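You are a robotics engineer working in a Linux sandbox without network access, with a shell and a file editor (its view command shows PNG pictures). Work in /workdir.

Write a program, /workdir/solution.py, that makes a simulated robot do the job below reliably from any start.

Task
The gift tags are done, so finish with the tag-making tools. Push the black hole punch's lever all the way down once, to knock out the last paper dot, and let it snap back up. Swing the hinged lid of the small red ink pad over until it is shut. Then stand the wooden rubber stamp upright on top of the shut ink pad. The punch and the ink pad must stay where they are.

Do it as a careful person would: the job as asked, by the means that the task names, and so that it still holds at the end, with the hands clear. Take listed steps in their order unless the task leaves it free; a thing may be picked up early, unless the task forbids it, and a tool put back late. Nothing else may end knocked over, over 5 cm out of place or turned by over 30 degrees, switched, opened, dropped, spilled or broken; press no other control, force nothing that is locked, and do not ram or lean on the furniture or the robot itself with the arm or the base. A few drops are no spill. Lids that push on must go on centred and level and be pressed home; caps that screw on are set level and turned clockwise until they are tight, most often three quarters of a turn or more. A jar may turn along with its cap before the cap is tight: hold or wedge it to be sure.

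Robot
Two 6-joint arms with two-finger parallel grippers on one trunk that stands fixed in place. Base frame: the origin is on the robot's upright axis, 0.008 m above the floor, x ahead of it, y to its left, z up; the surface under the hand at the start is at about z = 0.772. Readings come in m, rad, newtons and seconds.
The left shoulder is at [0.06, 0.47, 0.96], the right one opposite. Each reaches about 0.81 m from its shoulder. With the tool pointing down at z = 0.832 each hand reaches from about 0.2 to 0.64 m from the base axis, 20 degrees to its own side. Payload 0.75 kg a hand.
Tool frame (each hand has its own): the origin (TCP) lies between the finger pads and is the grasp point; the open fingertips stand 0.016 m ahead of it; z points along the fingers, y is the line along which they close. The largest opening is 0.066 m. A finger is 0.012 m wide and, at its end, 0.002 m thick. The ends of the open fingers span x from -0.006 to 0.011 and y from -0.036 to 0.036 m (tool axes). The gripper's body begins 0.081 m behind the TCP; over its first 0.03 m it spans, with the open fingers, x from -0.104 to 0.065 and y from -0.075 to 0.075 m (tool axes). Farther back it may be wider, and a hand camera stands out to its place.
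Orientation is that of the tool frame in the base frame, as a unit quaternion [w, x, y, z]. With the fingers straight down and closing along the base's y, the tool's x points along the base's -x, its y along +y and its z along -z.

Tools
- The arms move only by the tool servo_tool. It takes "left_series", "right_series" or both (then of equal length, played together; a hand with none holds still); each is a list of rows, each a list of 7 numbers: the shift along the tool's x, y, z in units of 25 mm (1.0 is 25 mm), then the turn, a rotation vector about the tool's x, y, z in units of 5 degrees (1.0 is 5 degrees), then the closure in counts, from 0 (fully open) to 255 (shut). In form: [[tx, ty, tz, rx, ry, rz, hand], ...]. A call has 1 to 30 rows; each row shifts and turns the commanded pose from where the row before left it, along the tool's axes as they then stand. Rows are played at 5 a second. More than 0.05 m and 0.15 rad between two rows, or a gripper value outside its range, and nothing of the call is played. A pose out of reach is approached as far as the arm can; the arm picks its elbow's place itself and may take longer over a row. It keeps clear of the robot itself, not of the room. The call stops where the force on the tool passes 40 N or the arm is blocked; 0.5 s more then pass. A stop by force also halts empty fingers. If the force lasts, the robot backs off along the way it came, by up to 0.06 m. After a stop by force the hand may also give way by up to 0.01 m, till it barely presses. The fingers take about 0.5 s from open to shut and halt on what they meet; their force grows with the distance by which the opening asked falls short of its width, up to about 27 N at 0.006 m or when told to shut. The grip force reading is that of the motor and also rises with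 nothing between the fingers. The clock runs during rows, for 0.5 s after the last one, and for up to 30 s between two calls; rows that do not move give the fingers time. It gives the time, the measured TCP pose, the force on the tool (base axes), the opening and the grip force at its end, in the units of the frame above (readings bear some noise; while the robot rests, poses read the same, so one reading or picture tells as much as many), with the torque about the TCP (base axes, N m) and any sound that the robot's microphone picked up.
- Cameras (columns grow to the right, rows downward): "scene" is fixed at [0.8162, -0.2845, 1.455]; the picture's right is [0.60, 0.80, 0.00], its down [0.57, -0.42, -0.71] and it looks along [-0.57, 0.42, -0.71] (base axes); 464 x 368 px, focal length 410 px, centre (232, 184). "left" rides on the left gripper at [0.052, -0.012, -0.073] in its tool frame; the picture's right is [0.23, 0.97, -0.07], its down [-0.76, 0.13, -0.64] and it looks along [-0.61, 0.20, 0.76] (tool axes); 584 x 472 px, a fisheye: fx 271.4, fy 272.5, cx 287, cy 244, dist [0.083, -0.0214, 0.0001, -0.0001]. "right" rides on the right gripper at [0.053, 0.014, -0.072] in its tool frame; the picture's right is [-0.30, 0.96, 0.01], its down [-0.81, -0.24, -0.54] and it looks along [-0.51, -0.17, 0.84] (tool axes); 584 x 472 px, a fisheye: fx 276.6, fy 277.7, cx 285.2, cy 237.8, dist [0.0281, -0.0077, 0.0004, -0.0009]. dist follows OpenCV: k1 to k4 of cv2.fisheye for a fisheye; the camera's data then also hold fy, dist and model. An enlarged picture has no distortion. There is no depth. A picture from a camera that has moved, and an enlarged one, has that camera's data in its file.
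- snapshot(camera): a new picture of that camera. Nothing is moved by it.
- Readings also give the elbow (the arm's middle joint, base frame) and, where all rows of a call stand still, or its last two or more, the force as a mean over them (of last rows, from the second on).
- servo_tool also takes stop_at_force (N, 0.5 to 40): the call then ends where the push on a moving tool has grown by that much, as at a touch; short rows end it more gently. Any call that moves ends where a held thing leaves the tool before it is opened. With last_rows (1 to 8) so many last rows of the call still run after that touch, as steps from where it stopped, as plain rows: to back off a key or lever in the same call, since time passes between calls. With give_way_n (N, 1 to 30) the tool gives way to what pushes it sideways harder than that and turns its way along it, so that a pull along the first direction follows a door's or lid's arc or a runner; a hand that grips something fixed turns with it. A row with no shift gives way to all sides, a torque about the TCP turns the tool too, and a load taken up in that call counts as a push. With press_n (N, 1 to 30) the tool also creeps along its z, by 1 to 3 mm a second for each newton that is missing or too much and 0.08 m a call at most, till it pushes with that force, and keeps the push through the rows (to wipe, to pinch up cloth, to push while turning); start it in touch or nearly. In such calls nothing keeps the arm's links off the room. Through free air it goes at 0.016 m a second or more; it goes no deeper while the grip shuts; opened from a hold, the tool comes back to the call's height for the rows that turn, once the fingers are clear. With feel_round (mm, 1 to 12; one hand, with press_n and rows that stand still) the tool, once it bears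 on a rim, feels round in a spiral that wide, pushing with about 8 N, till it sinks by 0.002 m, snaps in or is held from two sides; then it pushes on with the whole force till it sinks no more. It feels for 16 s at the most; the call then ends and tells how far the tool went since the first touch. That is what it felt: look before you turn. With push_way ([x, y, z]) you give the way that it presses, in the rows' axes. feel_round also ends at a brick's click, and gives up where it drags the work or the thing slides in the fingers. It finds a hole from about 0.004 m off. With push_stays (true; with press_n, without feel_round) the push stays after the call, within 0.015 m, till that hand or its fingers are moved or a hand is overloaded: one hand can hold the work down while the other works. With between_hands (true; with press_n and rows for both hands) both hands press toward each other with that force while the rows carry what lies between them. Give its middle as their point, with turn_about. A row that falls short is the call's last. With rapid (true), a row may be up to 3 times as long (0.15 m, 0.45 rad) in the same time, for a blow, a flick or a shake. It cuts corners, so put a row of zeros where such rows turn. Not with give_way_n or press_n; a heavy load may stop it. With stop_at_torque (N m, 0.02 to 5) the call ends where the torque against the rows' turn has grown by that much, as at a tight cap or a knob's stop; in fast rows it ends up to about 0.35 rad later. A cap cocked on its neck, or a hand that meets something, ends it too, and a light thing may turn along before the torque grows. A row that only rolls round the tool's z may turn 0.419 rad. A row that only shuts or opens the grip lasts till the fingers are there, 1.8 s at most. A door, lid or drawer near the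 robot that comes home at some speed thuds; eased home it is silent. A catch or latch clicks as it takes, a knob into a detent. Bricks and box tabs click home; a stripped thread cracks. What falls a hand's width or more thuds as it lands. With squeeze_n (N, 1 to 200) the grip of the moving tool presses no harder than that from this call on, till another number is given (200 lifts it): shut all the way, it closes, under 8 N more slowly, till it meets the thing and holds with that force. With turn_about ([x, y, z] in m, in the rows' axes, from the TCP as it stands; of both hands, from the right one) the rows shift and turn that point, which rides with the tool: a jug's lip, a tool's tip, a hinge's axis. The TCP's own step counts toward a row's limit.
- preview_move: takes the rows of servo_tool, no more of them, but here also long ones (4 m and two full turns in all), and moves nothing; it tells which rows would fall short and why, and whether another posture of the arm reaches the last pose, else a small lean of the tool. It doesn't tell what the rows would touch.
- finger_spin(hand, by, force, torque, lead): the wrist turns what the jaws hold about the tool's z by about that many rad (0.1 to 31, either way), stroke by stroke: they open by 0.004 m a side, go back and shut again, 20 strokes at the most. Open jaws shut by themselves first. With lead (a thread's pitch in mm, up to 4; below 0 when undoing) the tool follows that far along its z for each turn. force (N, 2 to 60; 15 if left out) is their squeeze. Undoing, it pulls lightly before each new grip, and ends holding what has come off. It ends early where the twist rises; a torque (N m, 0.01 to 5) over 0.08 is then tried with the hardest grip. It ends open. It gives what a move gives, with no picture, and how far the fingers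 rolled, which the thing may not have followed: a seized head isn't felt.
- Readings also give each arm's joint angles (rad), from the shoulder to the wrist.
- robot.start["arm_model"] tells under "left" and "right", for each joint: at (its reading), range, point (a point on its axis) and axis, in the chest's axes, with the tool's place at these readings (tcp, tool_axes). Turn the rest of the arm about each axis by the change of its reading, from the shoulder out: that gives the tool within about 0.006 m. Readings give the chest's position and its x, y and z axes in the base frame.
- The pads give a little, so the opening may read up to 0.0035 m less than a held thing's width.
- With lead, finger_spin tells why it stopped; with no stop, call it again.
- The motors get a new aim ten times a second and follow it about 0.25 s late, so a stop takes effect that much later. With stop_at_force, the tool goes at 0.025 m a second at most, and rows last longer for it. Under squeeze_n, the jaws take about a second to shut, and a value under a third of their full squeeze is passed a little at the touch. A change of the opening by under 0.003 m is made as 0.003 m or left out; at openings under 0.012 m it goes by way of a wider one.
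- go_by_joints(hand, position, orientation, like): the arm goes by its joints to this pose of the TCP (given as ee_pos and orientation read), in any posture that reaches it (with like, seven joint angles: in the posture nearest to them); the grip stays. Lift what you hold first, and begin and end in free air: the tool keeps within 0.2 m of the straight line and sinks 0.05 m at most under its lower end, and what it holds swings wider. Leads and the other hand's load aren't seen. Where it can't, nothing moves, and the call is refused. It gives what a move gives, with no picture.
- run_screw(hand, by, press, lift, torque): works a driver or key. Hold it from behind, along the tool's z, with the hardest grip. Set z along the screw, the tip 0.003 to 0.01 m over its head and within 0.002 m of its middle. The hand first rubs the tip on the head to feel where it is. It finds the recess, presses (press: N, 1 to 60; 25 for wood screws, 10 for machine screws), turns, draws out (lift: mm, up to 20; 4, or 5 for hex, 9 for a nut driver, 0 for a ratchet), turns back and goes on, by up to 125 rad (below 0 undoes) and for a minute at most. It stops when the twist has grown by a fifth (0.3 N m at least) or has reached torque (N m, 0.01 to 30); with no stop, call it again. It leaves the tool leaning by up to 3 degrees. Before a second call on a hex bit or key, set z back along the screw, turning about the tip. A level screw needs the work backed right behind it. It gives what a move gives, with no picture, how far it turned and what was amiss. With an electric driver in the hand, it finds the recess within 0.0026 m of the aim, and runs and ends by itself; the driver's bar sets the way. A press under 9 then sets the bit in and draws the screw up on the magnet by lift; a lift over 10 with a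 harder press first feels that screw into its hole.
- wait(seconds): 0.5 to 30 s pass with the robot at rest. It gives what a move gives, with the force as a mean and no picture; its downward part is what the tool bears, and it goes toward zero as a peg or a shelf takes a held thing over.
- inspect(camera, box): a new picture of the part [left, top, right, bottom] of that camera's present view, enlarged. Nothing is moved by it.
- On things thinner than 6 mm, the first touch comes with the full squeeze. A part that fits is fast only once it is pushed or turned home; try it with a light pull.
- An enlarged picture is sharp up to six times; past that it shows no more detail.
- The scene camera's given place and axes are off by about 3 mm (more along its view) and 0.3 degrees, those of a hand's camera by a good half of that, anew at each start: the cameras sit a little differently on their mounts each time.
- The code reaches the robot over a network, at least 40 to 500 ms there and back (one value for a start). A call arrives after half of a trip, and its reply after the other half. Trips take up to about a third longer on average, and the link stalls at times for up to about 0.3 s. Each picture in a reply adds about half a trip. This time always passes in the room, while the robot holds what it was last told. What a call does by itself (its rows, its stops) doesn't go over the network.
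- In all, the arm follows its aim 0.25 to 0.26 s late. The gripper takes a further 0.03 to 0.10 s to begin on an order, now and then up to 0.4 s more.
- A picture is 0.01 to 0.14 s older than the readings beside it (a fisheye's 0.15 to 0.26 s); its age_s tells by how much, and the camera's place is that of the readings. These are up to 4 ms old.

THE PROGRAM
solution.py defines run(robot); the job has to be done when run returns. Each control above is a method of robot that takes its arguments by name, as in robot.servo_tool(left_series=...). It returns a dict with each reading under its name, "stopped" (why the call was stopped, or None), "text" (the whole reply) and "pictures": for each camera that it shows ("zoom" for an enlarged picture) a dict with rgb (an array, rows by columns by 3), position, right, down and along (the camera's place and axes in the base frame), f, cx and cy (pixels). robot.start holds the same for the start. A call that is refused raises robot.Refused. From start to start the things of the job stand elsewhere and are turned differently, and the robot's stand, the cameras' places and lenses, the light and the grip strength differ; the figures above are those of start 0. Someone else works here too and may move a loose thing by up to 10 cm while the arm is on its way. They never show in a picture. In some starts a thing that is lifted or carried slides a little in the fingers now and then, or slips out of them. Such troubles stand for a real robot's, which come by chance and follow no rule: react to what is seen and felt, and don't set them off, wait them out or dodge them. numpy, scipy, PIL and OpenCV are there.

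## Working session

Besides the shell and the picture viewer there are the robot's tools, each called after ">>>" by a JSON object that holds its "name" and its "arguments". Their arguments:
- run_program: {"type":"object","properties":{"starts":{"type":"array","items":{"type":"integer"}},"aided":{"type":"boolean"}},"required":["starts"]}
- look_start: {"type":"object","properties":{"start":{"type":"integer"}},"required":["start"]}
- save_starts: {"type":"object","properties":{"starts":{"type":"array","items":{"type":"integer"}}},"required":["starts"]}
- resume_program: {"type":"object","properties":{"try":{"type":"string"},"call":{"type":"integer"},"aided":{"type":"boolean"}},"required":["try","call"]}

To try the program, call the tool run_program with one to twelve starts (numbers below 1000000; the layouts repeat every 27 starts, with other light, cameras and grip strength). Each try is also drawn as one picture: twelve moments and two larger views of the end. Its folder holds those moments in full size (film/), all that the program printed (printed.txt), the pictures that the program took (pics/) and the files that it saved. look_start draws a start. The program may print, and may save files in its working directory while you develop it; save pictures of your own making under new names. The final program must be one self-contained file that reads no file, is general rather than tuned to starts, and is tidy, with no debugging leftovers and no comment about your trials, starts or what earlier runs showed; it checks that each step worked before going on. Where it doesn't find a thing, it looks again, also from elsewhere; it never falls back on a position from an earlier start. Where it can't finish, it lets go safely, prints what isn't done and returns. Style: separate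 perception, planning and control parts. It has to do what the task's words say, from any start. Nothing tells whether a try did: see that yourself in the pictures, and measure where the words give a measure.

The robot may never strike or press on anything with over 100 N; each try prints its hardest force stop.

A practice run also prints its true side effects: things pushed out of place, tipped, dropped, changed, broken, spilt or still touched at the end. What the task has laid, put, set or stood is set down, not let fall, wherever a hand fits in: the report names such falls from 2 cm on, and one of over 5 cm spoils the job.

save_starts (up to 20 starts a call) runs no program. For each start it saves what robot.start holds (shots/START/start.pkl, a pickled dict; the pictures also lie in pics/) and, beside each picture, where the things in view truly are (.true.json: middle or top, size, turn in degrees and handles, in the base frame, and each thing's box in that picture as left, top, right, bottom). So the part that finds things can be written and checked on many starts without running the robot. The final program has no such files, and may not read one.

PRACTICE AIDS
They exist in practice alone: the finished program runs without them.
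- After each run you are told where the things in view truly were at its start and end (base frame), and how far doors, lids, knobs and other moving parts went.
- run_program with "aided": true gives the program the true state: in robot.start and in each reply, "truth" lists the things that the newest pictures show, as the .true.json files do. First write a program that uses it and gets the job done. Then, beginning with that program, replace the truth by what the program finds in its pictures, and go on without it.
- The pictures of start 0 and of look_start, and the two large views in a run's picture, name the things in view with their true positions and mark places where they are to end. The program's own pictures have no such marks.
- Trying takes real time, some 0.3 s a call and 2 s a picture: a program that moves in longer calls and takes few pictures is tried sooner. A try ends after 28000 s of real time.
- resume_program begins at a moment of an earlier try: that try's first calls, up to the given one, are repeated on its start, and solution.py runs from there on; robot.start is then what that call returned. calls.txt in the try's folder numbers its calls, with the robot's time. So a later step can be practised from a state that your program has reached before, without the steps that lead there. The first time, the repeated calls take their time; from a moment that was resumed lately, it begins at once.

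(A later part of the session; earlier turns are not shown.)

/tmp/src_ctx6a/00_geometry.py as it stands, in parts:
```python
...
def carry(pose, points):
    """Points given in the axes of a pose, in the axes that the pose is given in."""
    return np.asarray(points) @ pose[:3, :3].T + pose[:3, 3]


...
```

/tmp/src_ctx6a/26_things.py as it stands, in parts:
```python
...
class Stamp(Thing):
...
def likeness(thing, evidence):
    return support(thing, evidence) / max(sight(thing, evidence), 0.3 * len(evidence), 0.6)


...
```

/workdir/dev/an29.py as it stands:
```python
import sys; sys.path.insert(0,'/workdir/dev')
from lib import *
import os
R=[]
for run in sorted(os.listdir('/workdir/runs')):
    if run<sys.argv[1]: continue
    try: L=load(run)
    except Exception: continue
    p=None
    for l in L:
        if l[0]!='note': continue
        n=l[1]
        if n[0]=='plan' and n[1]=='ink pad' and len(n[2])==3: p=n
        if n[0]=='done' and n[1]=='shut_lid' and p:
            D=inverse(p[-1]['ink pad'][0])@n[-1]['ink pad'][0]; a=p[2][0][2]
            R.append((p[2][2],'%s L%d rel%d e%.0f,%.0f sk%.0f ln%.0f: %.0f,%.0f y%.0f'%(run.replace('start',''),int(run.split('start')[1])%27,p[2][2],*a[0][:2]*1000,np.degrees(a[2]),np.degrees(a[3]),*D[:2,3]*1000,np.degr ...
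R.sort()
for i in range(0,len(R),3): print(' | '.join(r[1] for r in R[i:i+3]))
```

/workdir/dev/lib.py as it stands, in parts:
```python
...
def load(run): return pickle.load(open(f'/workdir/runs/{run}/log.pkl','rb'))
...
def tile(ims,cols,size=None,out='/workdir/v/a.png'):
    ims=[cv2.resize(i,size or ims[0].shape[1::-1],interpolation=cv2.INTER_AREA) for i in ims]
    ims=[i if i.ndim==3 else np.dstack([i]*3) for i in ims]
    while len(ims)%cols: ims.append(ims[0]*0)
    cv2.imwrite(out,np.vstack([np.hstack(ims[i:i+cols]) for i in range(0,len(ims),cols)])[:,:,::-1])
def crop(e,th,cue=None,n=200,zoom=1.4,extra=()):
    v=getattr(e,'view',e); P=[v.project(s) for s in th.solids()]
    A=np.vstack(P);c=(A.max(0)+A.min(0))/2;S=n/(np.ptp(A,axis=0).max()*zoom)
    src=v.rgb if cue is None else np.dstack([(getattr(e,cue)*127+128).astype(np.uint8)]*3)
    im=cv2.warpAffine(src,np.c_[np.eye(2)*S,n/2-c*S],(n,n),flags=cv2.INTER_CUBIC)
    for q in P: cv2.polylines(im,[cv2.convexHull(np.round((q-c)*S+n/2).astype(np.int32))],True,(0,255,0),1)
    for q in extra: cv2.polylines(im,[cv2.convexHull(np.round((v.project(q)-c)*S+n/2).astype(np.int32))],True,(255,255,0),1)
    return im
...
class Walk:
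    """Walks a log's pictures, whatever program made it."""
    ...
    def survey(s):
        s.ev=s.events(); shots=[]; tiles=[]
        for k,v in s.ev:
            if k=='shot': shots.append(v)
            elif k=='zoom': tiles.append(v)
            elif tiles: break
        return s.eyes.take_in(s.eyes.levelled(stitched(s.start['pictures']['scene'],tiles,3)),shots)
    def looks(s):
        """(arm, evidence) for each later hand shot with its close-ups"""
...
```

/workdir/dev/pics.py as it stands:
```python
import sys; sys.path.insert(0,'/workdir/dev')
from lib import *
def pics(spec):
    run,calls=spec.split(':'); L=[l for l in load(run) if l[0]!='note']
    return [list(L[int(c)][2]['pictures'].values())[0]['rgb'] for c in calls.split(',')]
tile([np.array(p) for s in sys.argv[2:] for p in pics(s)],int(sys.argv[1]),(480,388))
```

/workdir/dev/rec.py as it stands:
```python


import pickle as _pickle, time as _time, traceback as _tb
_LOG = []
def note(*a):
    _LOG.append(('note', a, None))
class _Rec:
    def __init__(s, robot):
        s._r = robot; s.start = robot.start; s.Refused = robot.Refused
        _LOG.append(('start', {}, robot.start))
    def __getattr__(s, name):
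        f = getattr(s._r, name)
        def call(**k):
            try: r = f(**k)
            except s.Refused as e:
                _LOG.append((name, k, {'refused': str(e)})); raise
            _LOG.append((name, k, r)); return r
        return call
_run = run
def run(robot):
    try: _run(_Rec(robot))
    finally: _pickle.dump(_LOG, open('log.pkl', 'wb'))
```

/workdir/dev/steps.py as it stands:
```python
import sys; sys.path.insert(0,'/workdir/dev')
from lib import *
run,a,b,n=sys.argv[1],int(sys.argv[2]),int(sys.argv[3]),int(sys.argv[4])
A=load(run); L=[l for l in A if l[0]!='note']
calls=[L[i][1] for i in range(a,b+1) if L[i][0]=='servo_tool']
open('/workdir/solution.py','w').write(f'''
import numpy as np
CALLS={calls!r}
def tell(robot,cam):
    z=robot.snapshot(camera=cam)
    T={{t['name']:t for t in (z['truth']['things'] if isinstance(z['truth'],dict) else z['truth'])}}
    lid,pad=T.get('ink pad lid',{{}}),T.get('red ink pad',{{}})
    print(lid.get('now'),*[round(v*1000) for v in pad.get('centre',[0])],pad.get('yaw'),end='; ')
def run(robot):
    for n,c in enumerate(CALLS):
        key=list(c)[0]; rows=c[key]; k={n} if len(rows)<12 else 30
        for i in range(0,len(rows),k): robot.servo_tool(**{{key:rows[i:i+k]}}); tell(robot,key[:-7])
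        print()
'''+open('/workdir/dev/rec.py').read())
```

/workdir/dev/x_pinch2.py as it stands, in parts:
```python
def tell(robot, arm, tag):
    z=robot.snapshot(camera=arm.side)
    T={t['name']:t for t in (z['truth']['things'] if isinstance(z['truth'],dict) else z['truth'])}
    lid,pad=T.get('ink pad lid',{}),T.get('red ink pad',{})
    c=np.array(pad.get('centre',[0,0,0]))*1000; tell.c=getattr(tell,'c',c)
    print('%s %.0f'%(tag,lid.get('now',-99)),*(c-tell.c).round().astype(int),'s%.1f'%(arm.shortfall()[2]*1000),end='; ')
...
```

>>> {"name": "run_program", "arguments": {"starts": [0,6,11,22], "aided": true}}

```text
start 0: the program ran to its end; ended at 474 s after 213 calls; force stops 0; side effects: none; picture: runs/043_start0/film.png
truly, at the start (base frame, m): hole punch lever middle [0.469, 0.212, 0.826], turned to -0.0 degrees (shut 0.0, open 16.0); ink pad lid middle [0.375, 0.037, 0.783], turned to -0.0 degrees (shut 0.0, open 180.0); rubber stamp middle [0.566, -0.07, 0.811], turned 119.0 degrees; red ink pad middle [0.423, 0.008, 0.78], turned 58.0 degrees; hole punch middle [0.478, 0.217, 0.79], turned -63.0 degrees; fox card middle [0.625, -0.076, 0.773], turned -68.0 degrees; paper hat cutout middle [0.614, 0.007, 0.773], turned 100.0 degrees; frosted paper sprig middle [0.654, -0.069, 0.772], turned 47.0 degrees; paper deer cutout middle [0.678, -0.087, 0.773], turned 25.0 degrees; plywood sledge shape middle [0.659, 0.022, 0.775], turned 71.0 degrees; paper baubles cutout middle [0.675, -0.012, 0.774], turned -129.0 degrees; paper poinsettia middle [0.661, 0.025, 0.772], turned 64.0 degrees; foam tape roll middle [0.645, 0.089, 0.777], turned -88.0 degrees; paper snowball cutout middle [0.693, 0.0, 0.773], turned 13.0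 degrees
truly, at the end (base frame, m): hole punch lever middle [0.469, 0.212, 0.826], turned to -0.0 degrees (shut 0.0, open 16.0); ink pad lid middle [0.426, 0.009, 0.787], turned to 180.0 degrees (shut 0.0, open 180.0); rubber stamp middle [0.425, 0.006, 0.828], turned 59.0 degrees; red ink pad middle [0.427, 0.008, 0.78], turned 59.0 degrees; hole punch middle [0.478, 0.217, 0.79], turned -63.0 degrees
truly, parts that move: hole punch lever turns from 0 (shut) to 16 (open) degrees: -0 at the start, -0 to 16 on the way, -0 at the end; ink pad lid turns from 0 (shut) to 180 (open) degrees: -0 at the start, -0 to 180 on the way, 180 at the end
MOVED hole punch [ 52. -23.]
MOVED ink pad [-91.  32.]
MOVED rubber stamp [-35.  49.]
DROP 5
Trouble: the stamp has slipped out of the fingers.
Done: the punch was pressed once, and the stamp stands on the shut ink pad.

start 6: the program ran to its end; ended at 410 s after 210 calls; force stops 0; side effects: none; picture: runs/043_start6/film.png
truly, at the start (base frame, m): hole punch lever middle [0.43, 0.233, 0.844], turned to -0.0 degrees (shut 0.0, open 16.0); ink pad lid middle [0.316, -0.053, 0.8], turned to -0.0 degrees (shut 0.0, open 180.0); rubber stamp middle [0.396, -0.231, 0.828], turned 47.0 degrees; red ink pad middle [0.355, -0.094, 0.797], turned 44.0 degrees; hole punch middle [0.439, 0.236, 0.807], turned -72.0 degrees; paper hat cutout middle [0.57, -0.008, 0.79], turned 135.0 degrees; foam tape roll middle [0.595, 0.084, 0.794], turned -92.0 degrees; plywood sledge shape middle [0.605, 0.016, 0.791], turned 68.0 degrees; paper poinsettia middle [0.608, 0.019, 0.789], turned 61.0 degrees; paper poinsettia middle [0.625, 0.034, 0.79], turned -16.0 degrees; paper baubles cutout middle [0.619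, -0.019, 0.79], turned -132.0 degrees; frosted paper sprig middle [0.595, -0.075, 0.789], turned 44.0 degrees; paper poinsettia middle [0.639, 0.012, 0.79], turned -3.0 degrees; paper snowball cutout middle [0.638, -0.008, 0.789], turned 10.0 degrees; greeting card middle [0.594, 0.252, 0.789], turned -82.0 degrees; small paper poinsettia middle [0.648, -0.008, 0.79], turned 86.0 degrees
truly, at the end (base frame, m): hole punch lever middle [0.43, 0.233, 0.844], turned to -0.0 degrees (shut 0.0, open 16.0); ink pad lid middle [0.357, -0.094, 0.804], turned to 180.0 degrees (shut 0.0, open 180.0); rubber stamp middle [0.357, -0.096, 0.845], turned 40.0 degrees; red ink pad middle [0.358, -0.095, 0.797], turned 41.0 degrees; hole punch middle [0.439, 0.236, 0.807], turned -72.0 degrees; clear wrapper middle [0.568, -0.404, 0.794], its own corners [[0.534, -0.399, 0.789], [0.541, -0.423, 0.789], [0.601, -0.402, 0.789], [0.597, -0.387, 0.79]], 72% lying open; greeting card middle [0.594, 0.252, 0.789], turned -82.0 degrees; patterned paper sheet middle [0.606, 0.429, 0.789], its own corners [[0.548, 0.5, 0.789], [0.535, 0.371, 0.789], [0.664, 0.358, 0.789], [0.677, 0.487, 0.789]], 100% lying open
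truly, parts that move: hole punch lever turns from 0 (shut) to 16 (open) degrees: -0 at the start, -0 to 16 on the way, -0 at the end; ink pad lid turns from 0 (shut) to 180 (open) degrees: -0 at the start, -0 to 180 on the way, 180 at the end
MOVED hole punch [-35.  80.]
MOVED ink pad [93. -8.]
MOVED rubber stamp [ 47. -20.]
DROP 5
Trouble: the stamp has slipped out of the fingers.
Done: the punch was pressed once, and the stamp stands on the shut ink pad.

start 11: the program ran to its end; ended at 347 s after 171 calls; force stops 0; side effects: none; picture: runs/043_start11/film.png
truly, at the start (base frame, m): hole punch lever middle [0.407, 0.265, 0.839], turned to -0.0 degrees (shut 0.0, open 16.0); ink pad lid middle [0.338, 0.033, 0.794], turned to -0.0 degrees (shut 0.0, open 180.0); rubber stamp middle [0.439, -0.043, 0.822], turned -92.0 degrees; red ink pad middle [0.352, -0.021, 0.791], turned 15.0 degrees; hole punch middle [0.416, 0.26, 0.801], turned -118.0 degrees; foam tape roll middle [0.595, 0.127, 0.788], turned -86.0 degrees; paper hat cutout middle [0.581, 0.034, 0.784], turned 90.0 degrees; greeting card middle [0.571, 0.301, 0.783], turned -62.0 degrees; fox card middle [0.541, -0.04, 0.784], turned -67.0 degrees; plywood sledge shape middle [0.612, 0.061, 0.786], turned 74.0 degrees; paper poinsettia middle [0.615, 0.064, 0.783], turned 67.0 degrees; paper poinsettia middle [0.63, 0.081, 0.784], turned -10.0 degrees; paper baubles cutout middle [0.63, 0.027, 0.785], turned -127.0 degrees; paper poinsettia middle [0.646, 0.061, 0.784], turned 3.0 degrees; frosted paper sprig middle [0.611, -0.031, 0.783], turned 50.0 degrees; paper snowball cutout middle [0.647, 0.041, 0.784], turned 16.0 degrees
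truly, at the end (base frame, m): hole punch lever middle [0.408, 0.264, 0.839], turned to -0.0 degrees (shut 0.0, open 16.0); ink pad lid middle [0.344, -0.024, 0.798], turned to 180.0 degrees (shut 0.0, open 180.0); rubber stamp middle [0.355, -0.024, 0.839], turned -156.0 degrees; red ink pad middle [0.344, -0.025, 0.791], turned 17.0 degrees; hole punch middle [0.416, 0.26, 0.801], turned -118.0 degrees; greeting card middle [0.571, 0.301, 0.783], turned -62.0 degrees; patterned paper sheet middle [0.571, 0.472, 0.784], its own corners [[0.506, 0.537, 0.784], [0.506, 0.407, 0.783], [0.636, 0.407, 0.783], [0.636, 0.537, 0.783]], 100% lying open; clear wrapper middle [0.618, -0.36, 0.788], its own corners [[0.583, -0.359, 0.783], [0.593, -0.382, 0.783], [0.65, -0.355, 0.783], [0.645, -0.341, 0.784]], 72% lying open
truly, parts that move: hole punch lever turns from 0 (shut) to 16 (open) degrees: -0 at the start, -0 to 16 on the way, -0 at the end; ink pad lid turns from 0 (shut) to 180 (open) degrees: -0 at the start, -0 to 180 on the way, 180 at the end
MOVED hole punch [57. 15.]
MOVED ink pad [-10.  51.]
MOVED rubber stamp [ 81. -15.]
DROP 5
Done: the punch was pressed once, and the stamp stands on the shut ink pad.

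start 22: the program ran to its end; ended at 571 s after 268 calls; force stops 0; side effects: none; picture: runs/043_start22/film.png
truly, at the start (base frame, m): hole punch lever middle [0.437, 0.126, 0.839], turned to -0.0 degrees (shut 0.0, open 16.0); ink pad lid middle [0.435, -0.119, 0.792], turned to -0.0 degrees (shut 0.0, open 180.0); rubber stamp middle [0.446, -0.221, 0.821], turned -129.0 degrees; red ink pad middle [0.449, -0.064, 0.79], turned 165.0 degrees; hole punch middle [0.446, 0.122, 0.8], turned -115.0 degrees; fox card middle [0.554, -0.151, 0.782], turned -100.0 degrees; paper hat cutout middle [0.563, -0.09, 0.783], turned 69.0 degrees; frosted paper sprig middle [0.598, -0.171, 0.782], turned 43.0 degrees; paper deer cutout middle [0.62, -0.19, 0.783], turned 21.0 degrees; paper baubles cutout middle [0.623, -0.115, 0.783], turned -133.0 degrees; plywood sledge shape middle [0.609, -0.08, 0.784], turned 67.0 degrees; greeting card middle [0.591, 0.171, 0.782], turned -86.0 degrees; paper poinsettia middle [0.612, -0.077, 0.782], turned 60.0 degrees; foam tape roll middle [0.599, -0.012, 0.786], turned -92.0 degrees; paper snowball cutout middle [0.642, -0.104, 0.782], turned 9.0 degrees; paper poinsettia middle [0.629, -0.062, 0.782], turned -17.0 degrees
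truly, at the end (base frame, m): hole punch lever middle [0.437, 0.126, 0.839], turned to -0.0 degrees (shut 0.0, open 16.0); ink pad lid middle [0.46, -0.051, 0.797], turned to 180.0 degrees (shut 0.0, open 180.0); rubber stamp middle [0.461, -0.053, 0.838], turned -52.0 degrees; red ink pad middle [0.461, -0.05, 0.79], turned 143.0 degrees; hole punch middle [0.446, 0.122, 0.8], turned -115.0 degrees; fox card middle [0.554, -0.151, 0.782], turned -100.0 degrees; greeting card middle [0.591, 0.171, 0.782], turned -86.0 degrees; patterned paper sheet middle [0.614, 0.333, 0.782], its own corners [[0.556, 0.405, 0.782], [0.542, 0.275, 0.782], [0.671, 0.261, 0.782], [0.685, 0.391, 0.782]], 100% lying open; clear wrapper middle [0.568, -0.499, 0.787], its own corners [[0.534, -0.494, 0.782], [0.541, -0.518, 0.782], [0.601, -0.497, 0.782], [0.597, -0.483, 0.782]], 72% lying open
truly, parts that move: hole punch lever turns from 0 (shut) to 16 (open) degrees: -0 at the start, -0 to 16 on the way, -0 at the end; ink pad lid turns from 0 (shut) to 180 (open) degrees: -0 at the start, -0 to 180 on the way, 180 at the end
MOVED hole punch [-6. 72.]
MOVED ink pad [54. 51.]
MOVED rubber stamp [73. 12.]
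DROP 7
Trouble: the stamp has slipped out of the fingers.
Trouble: the fingers have missed the stamp's knob.
Done: the punch was pressed once, and the stamp stands on the shut ink pad.
```

```bash
cd /workdir && python dev/tl.py 043_start22 148 270 | grep -v "inspect scene$" | cut -c1-70 | grep -v " l n" | awk '{printf "%s | ", $0} END {print ""}' | sed 's/short \[[^]]*\]*//g; s/push[ 0-9]*//g; s/  */ /g; s/snapshot/S/g; s/inspect scene/I/g' | cut -c1-4000
```

```text
 | 148 S right | 149 t312 r n17 z991.4 F[16 11 3] w66 | 150 S right | 151 t315 r n12 z1040.2 F[9 8 3] w66 | 157 I fix 618 fix 322 fix 376 fix 443 fix 750 | == shut_lid | 158 t326 r n16 z912.5 F[-12 -9 1] w66 | 159 S right | 160 I fix 333 | 162 t335 r n30 z934.0 F[-15 -7 -3] w66 | 163 t338 r n12 z911.0 F[-17 -8 -1] w66 | 164 S right | 165 I fix 506 | == plan rubber stamp [('right', np.float64(-0.35))] | 167 t343 r n12 z847.4 F[3 1 5] w66 | 168 t344 r n4 z845.6 F[-15 -7 1] w66 p | 169 t346 r n3 z845.6 F[-14 -7 1] w25 | 170 t352 r n30 z879.9 F[-14 -9 1] w25 | 171 t359 r n30 z880.5 F[-13 -13 1] w25 | 172 t360 r n1 z880.5 F[-13 -12 1] w25 p | 173 t363 r n12 z882.0 F[-15 -14 0] w66 | 174 t365 r n4 z882.3 F[-12 -12 1] w0 pu | 175 S right | 176 I fix 325 | 177 t368 r n11 z952.7 F[ 1 0 -9] w0 | 178 t373 r n19 z1039.4 F[8 9 3] w0 | 179 t375 r n3 z1039.3 F[6 6 0] w66 | 181 S left | 183 S left | 185 S left | 187 S left | 189 t396 r n14 z1012.5 F[-10 -15 -6] w66 pu | 190 S right | 191 t399 r n12 z973.3 F[-9 -4 1] w66 | 192 S right | 193 t402 r n11 z991.6 F[8 3 6] w66 | 194 S right | 195 t406 r n17 z1001.5 F[17 8 4] w66 | 196 S right | 197 t410 r n13 z1040.7 F[10 8 2] w66 | 203 I fix 628 fix 381 fix 417 fix 421 fix 779 | == survey | 204 t431 r n30 z883.3 F[-9 -8 3] w66 | 205 t432 r n5 z870.1 F[ -8 -10 2] w66 p | 206 S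 right | 207 I fix 449 | == plan rubber stamp [('right', np.float64(-1.26))] | 209 t437 r n12 z819.2 F[-2 -3 11] w66 | 210 t438 r n4 z817.7 F[ 3 3 12] w66 p | 211 t440 r n4 z816.8 F[ 9 8 16] w66 p | 212 t441 r n4 z800.9 F[ 6 4 14] w66 | 213 t443 r n4 z804.4 F[ 2 1 -8] w66 | 214 t444 r n3 z805.5 F[ 2 1 -9] w0 | 215 t446 r n3 z805.7 F[ 2 1 -10] w66 | 216 t448 r n11 z872.2 F[ 2 0 -10] w66 | 217 t455 r n30 z1032.8 F[ 7 10 2] w66 | 218 t457 r n5 z1040.3 F[ 9 10 4] w66 | 220 S left | 222 S left | 224 S left | 226 S left | 228 t477 r n14 z1021.9 F[ -9 -16 -6] w66 pu | 229 S right | 230 t481 r n12 z982.5 F[-15 -13 -3] w66 pus | 231 S right | 232 t484 r n11 z1002.9 F[-6 -3 0] w66 | 233 S right | 234 t488 r n17 z1011.4 F[15 11 4] w66 | 235 S right | 236 t491 r n11 z1040.5 F[9 8 3] w66 | 242 I fix 785 fix 529 fix 518 fix 595 fix 909 | == survey | 243 t512 r n30 z863.8 F[2 0 6] w66 | 244 t513 r n2 z863.1 F[2 0 7] w66 | 245 S right | 246 I fix 399 | == plan rubber stamp [('right', np.float64(-1.05))] | 248 t519 r n20 z802.1 F[-8 -6 6] w66 pus | 249 t521 r n4 z800.9 F[-8 -5 6] w66 | 250 t522 r n3 z800.8 F[-9 -4 4] w28 | 251 t529 r n30 z887.4 F[-9 -7 2] w28 | 252 t536 r n30 z886.3 F[-7 -6 2] w28 | 253 t542 r n30 z880.5 F[-6 -9 2] w28 | 254 t549 r n30 z876.3 F[ -8 -11 4] w28 | 255 t552 r n10 z874.4 F[-6 -5 3] w28 pus | 256 S right | 257 I fix 68 | 258 t554 r n6 z868.6 F[4 0 5] w28 | 259 t556 r n4 z871.7 F[ 9 10 -9] w28 | 260 t557 r n5 z861.5 F[-1 -2 7] w28 | 261 t559 r n4 z861.3 F[-3 -3 8] w28 | 262 t560 r n4 z861.2 F[-5 -7 9] w28 | 263 t562 r n3 z861.2 F[ 0 -1 0] w66 | 264 t565 r n11 z903.9 F[ 7 10 -10] w66 | 265 S right | 266 I fix 120 | == move_stamp | 267 t571 r n24 z1041.1 F[ 1 2 -8] w66 | 
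```

```bash
cd /workdir && python dev/pics.py 3 043_start22:176,206,207,245,246,257
```

```text
(no output)
```

View /workdir/v/a.png

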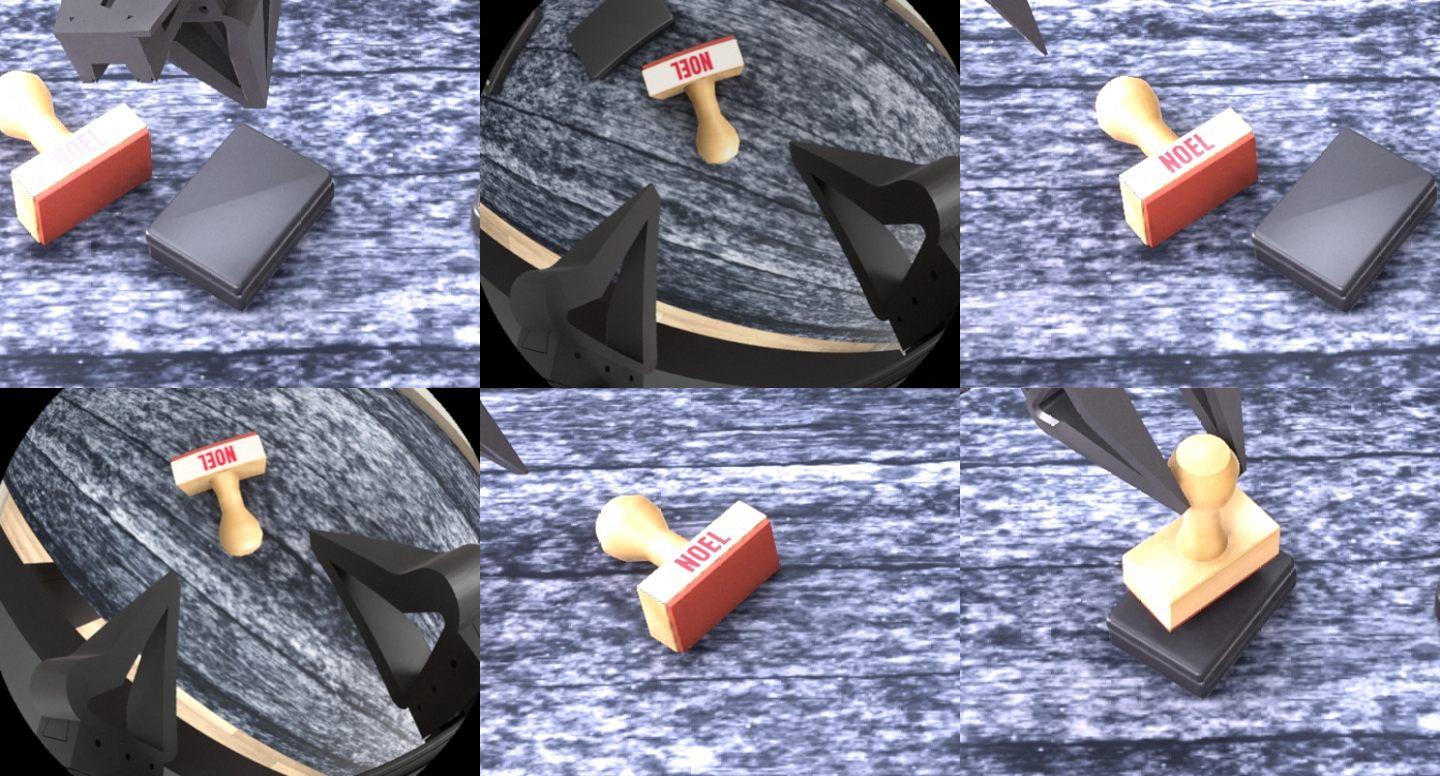

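```bash
cd /workdir && cat src/24_cues.py && cat > dev/an32.py <<'EOF'
import sys; sys.path.insert(0,'/workdir/dev')
from lib import *
ims=[]; out=[]
for run in sys.argv[1:]:
    w=Walk(run); w.survey(); seen=0
    for arm,ev in w.looks():
        plans=[n for n in w.notes if n[0]=='plan' and n[1]=='rubber stamp']
        if len(plans)>seen:
            seen=len(plans); s=Stamp(plans[-1][-1]['rubber stamp'][0]); print(run,w.i,np.degrees(s.tilt).round(),likeness(s,ev[:2]))
            out.append((run,w.i,s,ev[:2]))
            if s.tilt>0.3: ims+=[crop(e,s,c,240,1.6) for e in ev[:2] for c in (None,'wood')]
tile(ims,4); pickle.dump(out,open('/tmp/lying.pkl','wb'))
EOF
OMP_NUM_THREADS=1 python dev/an32.py 043_start22 043_start0
```

```text
# ======================================================================================
# Perception: the things
# ======================================================================================

class Evidence:
    """What each pixel of a view says for (up to 1) or against (down to -1) a kind of thing."""

    def __init__(self, view, table):
        self.view, self.table = view, table
        cover, over_table = table.cover(view)
        self.telling = view.shown * over_table
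        self.cover = self.graded(cover)

    def graded(self, values):
        return (np.clip(values, -1, 1) * self.telling).astype(np.float32)

    @cached_property
    def colour(self):
        """Red over green, red over blue, and brightness, as logarithms against the table's."""
        logs = np.log(blur(self.view.rgb.astype(np.float32), 0.6) + 12)
        green, tints = logs[..., 1], logs[..., :1] - logs[..., 1:]
        bare = self.cover < -0.5
        if bare.sum() < 500:
            bare[:] = True
        table = np.column_stack([green[bare], tints[bare]])[::5]
        shades = np.array([np.median(part, axis=0) for part in np.array_split(table[table[:, 0].argsort()], 10)])[4:]
        return [tints[..., i] - np.interp(green, shades[:, 0], shades[:, i + 1]) for i in (0, 1)] + [green - shades[0, 0]]

    @cached_property
    def red(self):
        over_green, over_blue, _ = self.colour
        return self.graded((np.minimum(over_green, over_blue + 0.1) - 0.42) / 0.1)

    @cached_property
    def wood(self):
        over_green, over_blue, brightness = self.colour
        least = np.interp(self.view.exposed[..., 0], [60, 170, 245], [0.30, 0.22, 0.07])
        least += 0.3 * np.clip(0.1 - brightness, 0, 0.6)
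        warm = np.clip(np.minimum((over_blue / least - 1) / 0.3, (0.55 - over_green) / 0.1), -1, 1)
        glaring = np.where(self.view.exposed.min(axis=2) > 200, 0.5 * self.cover, -1)
        return self.graded(np.maximum(warm, glaring))

    @cached_property
    def black(self):
        over_green, over_blue, brightness = self.colour
        return self.graded(np.minimum.reduce([self.cover, (0.75 - brightness) / 0.2, (0.4 - over_green) / 0.1,
                                              (0.65 - over_blue) / 0.1]))

    @cached_property
    def edges(self):
        """The squares and product of the picture's slopes, against those round about."""
        logs = blur(np.log(self.view.rgb.astype(np.float32) + 20), 0.8)
        across, down = (cv2.Sobel(logs, cv2.CV_32F, *order, scale=0.125) for order in ((1, 0), (0, 1)))
        tensor = np.dstack([(a * b).mean(axis=2) for a, b in ((across, across), (across, down), (down, down))])
        usual = blur(tensor[..., 0] + tensor[..., 2], 4) + 0.012 ** 2
        return tensor * (self.view.shown / usual)[..., None]

    def judge(self, layers, with_edges=False):
        """Paint (cue, solid) layers into the view, one over the other. Gives the cues' sum
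        over them, their area, the part of it that is shown, and how well they lie on edges."""
        outlines = [cv2.convexHull(self.view.project(solid).astype(np.float32))[:, 0] for _, solid in layers]
        corners = np.vstack(outlines)
        size = np.array(self.view.shown.shape[::-1])
        low = np.clip(corners.min(axis=0) - 3, 0, size).astype(int)
        high = np.clip(corners.max(axis=0) + 4, 0, size).astype(int)
        if np.any(high <= low) or np.ptp(corners) > 4000:
            return 0.0, 1.0, 0.0, 0.0
        window = np.s_[low[1]:high[1], low[0]:high[0]]
        cues = sorted({cue for cue, _ in layers})
        painted = np.zeros((high - low)[::-1], np.uint8)
        for (cue, _), outline in zip(layers, outlines):
            cv2.fillConvexPoly(painted, np.round((outline - low) * 16).astype(np.int32), 1 + cues.index(cue), shift=4)
        total = sum(float(getattr(self, cue)[window][painted == 1 + i].sum()) for i, cue in enumerate(cues))
        area = max(cv2.countNonZero(painted), 1, *map(cv2.contourArea, outlines))
        shown = cv2.countNonZero(painted * self.telling[window])
        return total, area, shown, self.outline_support(outlines, painted, low) if with_edges else 0.0

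    def outline_support(self, outlines, painted, low):
        starts = np.vstack(outlines)
        sides = np.vstack([np.roll(outline, -1, axis=0) for outline in outlines]) - starts
        lengths = np.linalg.norm(sides, axis=1) + 1e-6
        ends = np.cumsum(lengths)
        stations = (np.arange(400) + 0.5) * ends[-1] / 400
        side = np.searchsorted(ends, stations)
        along = (sides / lengths[:, None])[side]
        pixels = (starts[side] + along * (stations - ends[side] + lengths[side])[:, None])[None]
        borders = cv2.morphologyEx(painted, cv2.MORPH_GRADIENT, np.ones((3, 3), np.uint8))
        outer = sample(borders, pixels - low)[0] > 0
        xx, xy, yy = sample(self.edges, pixels)[0].T
        lengthwise = np.abs(xx * along[:, 0] ** 2 + 2 * xy * along[:, 0] * along[:, 1] + yy * along[:, 1] ** 2)
        support = np.clip(np.sqrt(np.abs(xx + yy - lengthwise)) - 1.5 * np.sqrt(lengthwise), -0.2, 2.5)
        return float(support[outer].sum() / max(outer.sum(), 1))


043_start22 167 0.0 0.939932195932451
043_start22 209 90.0 0.6691440761093588
043_start22 248 90.0 0.6401652801753482
043_start0 158 0.0 0.9001581321236424
043_start0 198 0.0 0.9487864479002862
```

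View /workdir/v/a.png

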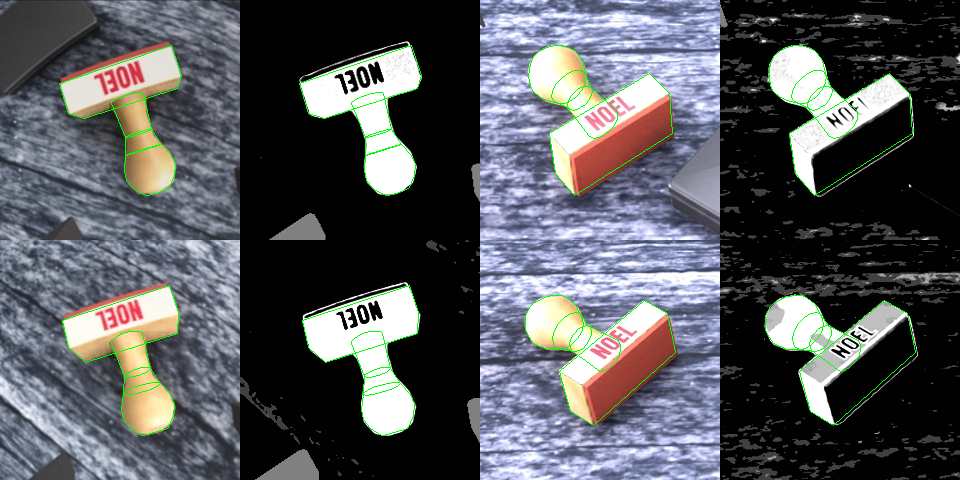

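```bash
cd /workdir && python - <<'EOF'
import sys; sys.path.insert(0,'/workdir/dev')
from lib import *
L=load('043_start22'); i=-1
for l in L:
    if l[0]!='note': i+=1; continue
    n=l[1]
    if i>200 and n[0]=='plan':
        S=n[-1]['rubber stamp'][0]; g=n[2][0][2][0]; H=S@g
        print(i,'stamp',S[:3,3]*1000,'axis',S[:3,2],'knob',carry(S,Stamp.KNOB)*1000,'hand',H[:3,3]*1000,'x',H[:3,0],'y',H[:3,1],'z',H[:3,2], 'pad',n[-1]['ink pad'][0][:3,3]*1000)
    if 208<i<215 and n[0]=='follow': print(i,n[2]*1000)
    if 208<i<215 and n[0]=='glide': print(i,n[2][:3,3]*1000,n[3][:3,3]*1000)
EOF
ls runs/043_start22/film | head -14 | tr '\n' ' '
```

```text
208 stamp [ 448.52 -111.7   794.72] axis [-0.79 -0.61  0.  ] knob [ 397.74 -150.65  794.72] hand [ 395.   -152.74  798.86] x [0.75 0.58 0.31] y [ 0.61 -0.79 -0.  ] z [ 0.25  0.19 -0.95] pad [459.   -46.75 778.72]
209 [ -6.3   -4.88 -14.18]
210 [ -6.3   -4.98 -12.68]
211 [ -6.    -4.48 -11.78]
212 [3.   3.32 4.12]
213 [2.   2.22 0.62]
213 [ 395.   -152.74  798.86] [ 393.03 -155.04  798.32]
247 stamp [ 392.63 -243.72  794.72] axis [-0.59 -0.81  0.  ] knob [ 354.91 -295.43  794.72] hand [ 352.42 -298.85  798.05] x [0.51 0.7  0.5 ] y [ 0.81 -0.59 -0.  ] z [ 0.29  0.4  -0.87] pad [460.   -46.75 778.72]
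00_0s.png 01_27s.png 02_65s.png 03_90s.png 04_124s.png 05_163s.png 06_204s.png 07_257s.png 08_326s.png 09_406s.png 10_481s.png 11_571s.png 
```

```bash
cd /workdir && python dev/steps.py 043_start22 209 214 3 && sed -i "s/T.get('red ink pad',{})/T.get('rubber stamp',{})/; s/k=3 if len(rows)<12 else 30/k=4/" solution.py
```

```text
(no output)
```

>>> {"name": "resume_program", "arguments": {"try": "043_start22", "call": 208, "aided": true}}

```text
start 22: the program ran to its end; ended at 445 s after 16 calls; force stops 0; side effects: stamp tipped; stamp was dropped, not set down; picture: runs/044_start22/film.png
truly, at the start (base frame, m): hole punch lever middle [0.437, 0.126, 0.839], turned to -0.0 degrees (shut 0.0, open 16.0); ink pad lid middle [0.435, -0.119, 0.792], turned to -0.0 degrees (shut 0.0, open 180.0); rubber stamp middle [0.446, -0.221, 0.821], turned -129.0 degrees; red ink pad middle [0.449, -0.064, 0.79], turned 165.0 degrees; hole punch middle [0.446, 0.122, 0.8], turned -115.0 degrees; fox card middle [0.554, -0.151, 0.782], turned -100.0 degrees; paper hat cutout middle [0.563, -0.09, 0.783], turned 69.0 degrees; frosted paper sprig middle [0.598, -0.171, 0.782], turned 43.0 degrees; paper deer cutout middle [0.62, -0.19, 0.783], turned 21.0 degrees; paper baubles cutout middle [0.623, -0.115, 0.783], turned -133.0 degrees; plywood sledge shape middle [0.609, -0.08, 0.784], turned 67.0 degrees; greeting card middle [0.591, 0.171, 0.782], turned -86.0 degrees; paper poinsettia middle [0.612, -0.077, 0.782], turned 60.0 degrees; foam tape roll middle [0.599, -0.012, 0.786], turned -92.0 degrees; paper snowball cutout middle [0.642, -0.104, 0.782], turned 9.0 degrees; paper poinsettia middle [0.629, -0.062, 0.782], turned -17.0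 degrees
truly, at the end (base frame, m): hole punch lever middle [0.437, 0.126, 0.839], turned to -0.0 degrees (shut 0.0, open 16.0); ink pad lid middle [0.459, -0.052, 0.797], turned to 180.0 degrees (shut 0.0, open 180.0); rubber stamp middle [0.363, -0.278, 0.797], turned 138.0 degrees; red ink pad middle [0.46, -0.05, 0.79], turned 143.0 degrees; fox card middle [0.554, -0.151, 0.782], turned -100.0 degrees; foam tape roll middle [0.599, -0.012, 0.786], turned -92.0 degrees; hole punch middle [0.446, 0.122, 0.8], turned -115.0 degrees; long paper strip middle [0.709, -0.085, 0.785], its own corners [[0.648, 0.0, 0.788], [0.612, -0.046, 0.791], [0.77, -0.171, 0.783], [0.806, -0.125, 0.782]], 100% lying open; Christmas frame middle [0.694, -0.354, 0.796], turned -88.0 degrees; large paper poinsettia middle [0.723, -0.017, 0.784], turned 136.0 degrees; greeting card middle [0.591, 0.171, 0.782], turned -86.0 degrees; clear wrapper middle [0.568, -0.499, 0.787], its own corners [[0.534, -0.494, 0.782], [0.541, -0.518, 0.782], [0.601, -0.497, 0.782], [0.597, -0.483, 0.782]], 72% lying open; blank card middle [0.773, -0.052, 0.782], turned 110.0 degrees; bauble postcard middle [0.813, -0.058, 0.783], turned -67.0 degrees; fine paintbrush middle [0.631, -0.523, 0.785], turned 21.0 degrees; patterned paper sheet middle [0.614, 0.333, 0.782], its own corners [[0.556, 0.405, 0.782], [0.542, 0.275, 0.782], [0.671, 0.261, 0.782], [0.685, 0.391, 0.782]], 100% lying open
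truly, parts that move: hole punch lever turns from 0 (shut) to 16 (open) degrees: -0 at the start, -0 to 16 on the way, -0 at the end; ink pad lid turns from 0 (shut) to 180 (open) degrees: -0 at the start, -0 to 180 on the way, 180 at the end
180.0 394 -232 797 121.0; 180.0 397 -230 805 121.0; 180.0 403 -226 813 121.0; 
180.0 404 -226 815 122.0; 
180.0 404 -226 817 122.0; 
180.0 366 -275 797 138.0; 
180.0 363 -278 797 138.0; 
180.0 363 -278 797 138.0;
```

```bash
cd /workdir && python - <<'EOF'
import sys; sys.path.insert(0,'/workdir/dev')
from lib import *
for run in ('043_start22','043_start0','043_start6','043_start11'):
    L=[l for l in load(run) if l[0]!='note']; last={}; print(run)
    for i,l in enumerate(L):
        tr=l[2].get('truth')
        if not tr: continue
        for t in (tr['things'] if isinstance(tr,dict) else tr):
            if t['name'] in('rubber stamp','red ink pad'):
                c=np.array(t['centre'])*1000
                if t['name'] not in last or np.linalg.norm(c-last[t['name']])>5:
                    print('  ',i,l[0],l[2].get('t'),t['name'],c.round(),t.get('yaw')); last[t['name']]=c
EOF
```

```text
043_start22
   0 start 0.0 rubber stamp [ 446. -221.  821.] -129.0
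   0 start 0.0 red ink pad [449. -64. 790.] 165.0
   78 servo_tool 151.2 red ink pad [452. -60. 800.] 164.0
   81 servo_tool 153.8 red ink pad [452. -64. 790.] 164.0
   85 servo_tool 162.7 red ink pad [451. -61. 798.] 167.0
   89 servo_tool 173.5 red ink pad [455. -66. 790.] 159.0
   125 servo_tool 256.9 red ink pad [460. -53. 790.] 146.0
   170 servo_tool 352.5 rubber stamp [ 452. -152.  855.] -166.0
   171 servo_tool 359.1 rubber stamp [458. -76. 854.] 156.0
   173 servo_tool 362.8 rubber stamp [ 419. -139.  797.] 127.0
   209 servo_tool 437.1 rubber stamp [ 402. -227.  813.] 122.0
   212 servo_tool 441.2 rubber stamp [ 392. -250.  814.] 144.0
   213 servo_tool 442.6 rubber stamp [ 371. -279.  797.] 144.0
   251 servo_tool 529.0 rubber stamp [ 374. -258.  878.] 152.0
   252 servo_tool 535.8 rubber stamp [ 392. -185.  869.] -163.0
   253 servo_tool 542.4 rubber stamp [ 418. -124.  859.] -103.0
   254 servo_tool 548.9 rubber stamp [452. -66. 852.] -60.0
   255 servo_tool 551.5 rubber stamp [462. -51. 850.] -52.0
   258 servo_tool 554.2 rubber stamp [460. -51. 845.] -52.0
   260 servo_tool 557.2 rubber stamp [461. -52. 838.] -52.0
043_start0
   0 start 0.0 rubber stamp [566. -70. 811.] 119.0
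   0 start 0.0 red ink pad [423.   8. 780.] 58.0
   161 servo_tool 358.0 rubber stamp [497. -33. 846.] 91.0
   162 servo_tool 360.3 rubber stamp [484. -25. 844.] 86.0
   163 servo_tool 362.9 rubber stamp [483. -25. 811.] 86.0
   201 servo_tool 453.8 rubber stamp [425.   8. 843.] 59.0
   205 servo_tool 458.8 rubber stamp [424.   5. 829.] 59.0
043_start6
   0 start 0.0 rubber stamp [ 396. -231.  828.] 47.0
   0 start 0.0 red ink pad [355. -94. 797.] 44.0
   160 servo_tool 316.9 rubber stamp [ 373. -156.  862.] 43.0
   161 servo_tool 318.9 rubber stamp [ 374. -155.  828.] 42.0
   198 servo_tool 394.2 rubber stamp [356. -98. 862.] 41.0
   201 servo_tool 397.0 rubber stamp [356. -96. 854.] 40.0
   203 servo_tool 400.0 rubber stamp [356. -97. 846.] 40.0
043_start11
   0 start 0.0 rubber stamp [439. -43. 822.] -92.0
   0 start 0.0 red ink pad [352. -21. 791.] 15.0
   156 servo_tool 321.5 rubber stamp [388. -33. 855.] -133.0
   158 servo_tool 324.7 rubber stamp [388. -32. 839.] -135.0
   159 servo_tool 328.3 rubber stamp [361. -27. 841.] -156.0
   159 servo_tool 328.3 red ink pad [344. -26. 791.] 17.0
   162 servo_tool 332.1 rubber stamp [353. -24. 849.] -156.0
   163 servo_tool 333.8 rubber stamp [354. -24. 842.] -156.0
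```

```bash
cd /workdir && python dev/an29.py 043; python dev/tl.py 043_start22 66 131 | grep -v "inspect scene$" | sed 's/push//; s/  */ /g; s/np.float64//g' | cut -c1-75 | awk '{printf "%s | ", $0} END {print ""}'; python dev/pics.py 3 043_start22:79,80,87,113,118,119
```

```text
043_22 L22 rel11 e22,83 sk-15 ln58: 0,-18 y-15 | 043_0 L0 rel12 e0,83 sk0 ln58: 2,-2 y1 | 043_11 L11 rel12 e0,83 sk0 ln58: -2,-2 y1
043_6 L6 rel12 e22,83 sk0 ln58: 1,1 y-3
 short [0.34 0.21 0.3 ] 0 | 66 snapshot right | 67 inspect scene fix 220 | 68 t128 r n4 z817.3 F[ 6 7 -8] w57 short [0.2 0.7 0.19] 0 | 69 t130 r n4 z818.2 F[11 13 -6] w57 short [-0.1 0.2 -0.71] 0 | 70 t131 r n4 z817.8 F[-7 -7 2] w57 short [ 0.1 0.1 -0.31] 0 | 71 t133 r n7 z810.5 F[-2 0 12] w57 short [-1.7 -2.32 -6.54] 0 | 72 t134 r n4 z802.7 F[-3 -2 6] w57 short [ 0.4 -0.12 1.26] 0 | 73 t136 r n3 z802.5 F[-3 -3 6] w51  | 74 t142 r n30 z808.9 F[-10 -14 7] w51  | 75 t144 r n5 z809.1 F[-2 -3 5] w51 short [ 0.2 -0.22 2.24] 4 | 76 t146 r n4 z809.1 F[6 9 7] w51 short [ 0.1 -0.12 2.24] 0 | 77 t147 r n3 z810.4 F[2 3 5] w57  | 78 t151 r n19 z822.1 F[ 3 3 -10] w57 short [-0.87 0.5 1.49] 0 | 79 snapshot right | 80 inspect scene fix 196 | 81 t154 r n6 z810.2 F[4 6 6] w57 short [0.87 0.51 4.29] 0 | 82 t155 r n4 z812.2 F[12 16 -6] w57 short [1.47 1.71 2.29] 0 | 83 t157 r n4 z812.2 F[ 2 4 -8] w57 short [1.47 1.71 2.29] 0 | 84 t158 r n4 z814.4 F[10 14 -6] w57 short [-0.43 0.11 0.09] 0 | 85 t163 r n21 z815.3 F[ 8 12 -6] w57 short [-0.71 -1.26 -3.52] 0 | 86 t164 r n4 z814.8 F[-2 -4 5] w57 short [-0.81 -1.06 -3.02] 0 | 87 t166 r n4 z813.5 F[ -7 -12 6] w57 short [-1.11 -0.56 -1.72] 0 | 88 t167 r n4 z813.2 F[ -7 -13 6] w57 short [-1.01 -0.46 -1.42] 0 | 89 t174 r n30 z811.4 F[-14 -17 1] w57  | 90 t176 r n10 z812.1 F[-16 -17 1] w57 short [ 0.62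 -0.02 3.64] 0 | 91 t178 r n4 z815.3 F[11 13 -5] w57 short [0.62 0.68 0.44] 0 | 92 t182 r n21 z814.7 F[13 14 -5] w57 short [-0.43 0.61 -0.21] 0 | 93 t186 r n16 z822.8 F[ 1 0 -10] w57 short [0.48 0.53 0.94] 0 | 94 snapshot right | 95 inspect scene fix 207 | 96 t189 r n9 z863.9 F[ 1 0 -10] w57 short [-0.05 0.38 0.35] 0 | 97 t191 r n3 z867.5 F[13 16 -4] w66  | 98 snapshot right | 99 inspect scene fix 373 | == pinch_lid | 100 t204 r n30 z922.0 F[11 8 -7] w66  | 101 t207 r n9 z900.7 F[11 8 -8] w66 short [ 0.64 0.1 -0.05] 0 | 102 snapshot right | 103 inspect scene fix 330 | == plan ink pad [('right', (-0.29)), ('left', (-1.87))] | 105 t210 l n3 z1038.7 F[ 8 -9 5] w0  | 106 t215 l n20 z862.4 F[-8 13 5] w0 short [ 1.41 -0.31 -0.26] 0 | 107 snapshot left fix 99 | 108 t218 l n9 z820.3 F[-9 11 8] w0 short [ 0.75 -0.9 -0.23] 0 | 109 t219 l n7 z813.0 F[-10 11 10] w0 short [ 0.5 -0.14 -0.55] 0 | 110 t221 l n6 z812.5 F[-5 8 14] w0 short [-0.6 0.66 -0.05] 10 | 111 t225 r n18 z839.7 F[2 2 7] w66 short [ 1.58 -0.02 -1.95] 0 | 112 t227 r n4 z837.1 F[-8 -4 6] w66 short [1.38 1.18 0.65] 0 | 113 t228 r n4 z837.4 F[-9 -5 5] w66 short [0.48 0.48 0.35] 0 | 114 snapshot right | 115 inspect scene fix 171 | 116 t231 r n6 z828.9 F[-6 -4 9] w66 short [ 0.12 -0.03 0.48] 0 | 117 t235 r n17 z849.2 F[ 3 -1 -11] w66 short [-0.6 -0.26 -0.86] 0 | 118 snapshot right | 119 inspect scene fix 192 | 120 t240 r n18 z865.6 F[-8 -9 4] w66 short [-0.87 0.81 0.06] 0 | 121 t241 l n4 z812.6 F[-4 5 5] w0 short [-0.7 1.06 -0.15] 0 | 122 t244 l n11 z854.2 F[ 10 -15 -9] w0 short [ 0.03 2.07 -1.12] 0 | 123 t249 l n20 z1038.6 F[ 9 -11 4] w0 short [0.7 0.5 1.39] 0 | 124 t250 l n3 z1038.5 F[ 8 -9 6] w66  | 125 t257 r n30 z857.7 F[ -8 -10 4] w66  | 126 t264 r n30 z839.0 F[-7 -9 7] w66  | 127 t266 r n9 z833.8 F[-7 -9 8] w66 short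 [-1.2 0.41 0.03] 0 | 128 t267 r n4 z832.8 F[-6 -9 8] w66 short [-1.52 0.12 -0.47] 0 | 129 t269 r n4 z831.9 F[-5 -8 8] w66 short [-1.65 -0.17 -1.07] 0 | 130 t270 r n4 z831.0 F[-4 -7 8] w66 short [-1.77 -0.15 -1.67] 0 | 131 t271 r n4 z831.0 F[-6 -7 8] w66 short [-1.79 -0.84 -3.17] 0 | Traceback (most recent call last):
  File "/workdir/dev/pics.py", line 6, in <module>
    tile([np.array(p) for s in sys.argv[2:] for p in pics(s)],int(sys.argv[1]),(480,388))
                                                     ~~~~^^^
  File "/workdir/dev/pics.py", line 5, in pics
    return [list(L[int(c)][2]['pictures'].values())[0]['rgb'] for c in calls.split(',')]
            ~~~~~~~~~~~~~~~~~~~~~~~~~~~~~~~~~~~~~~~^^^
IndexError: list index out of range
```

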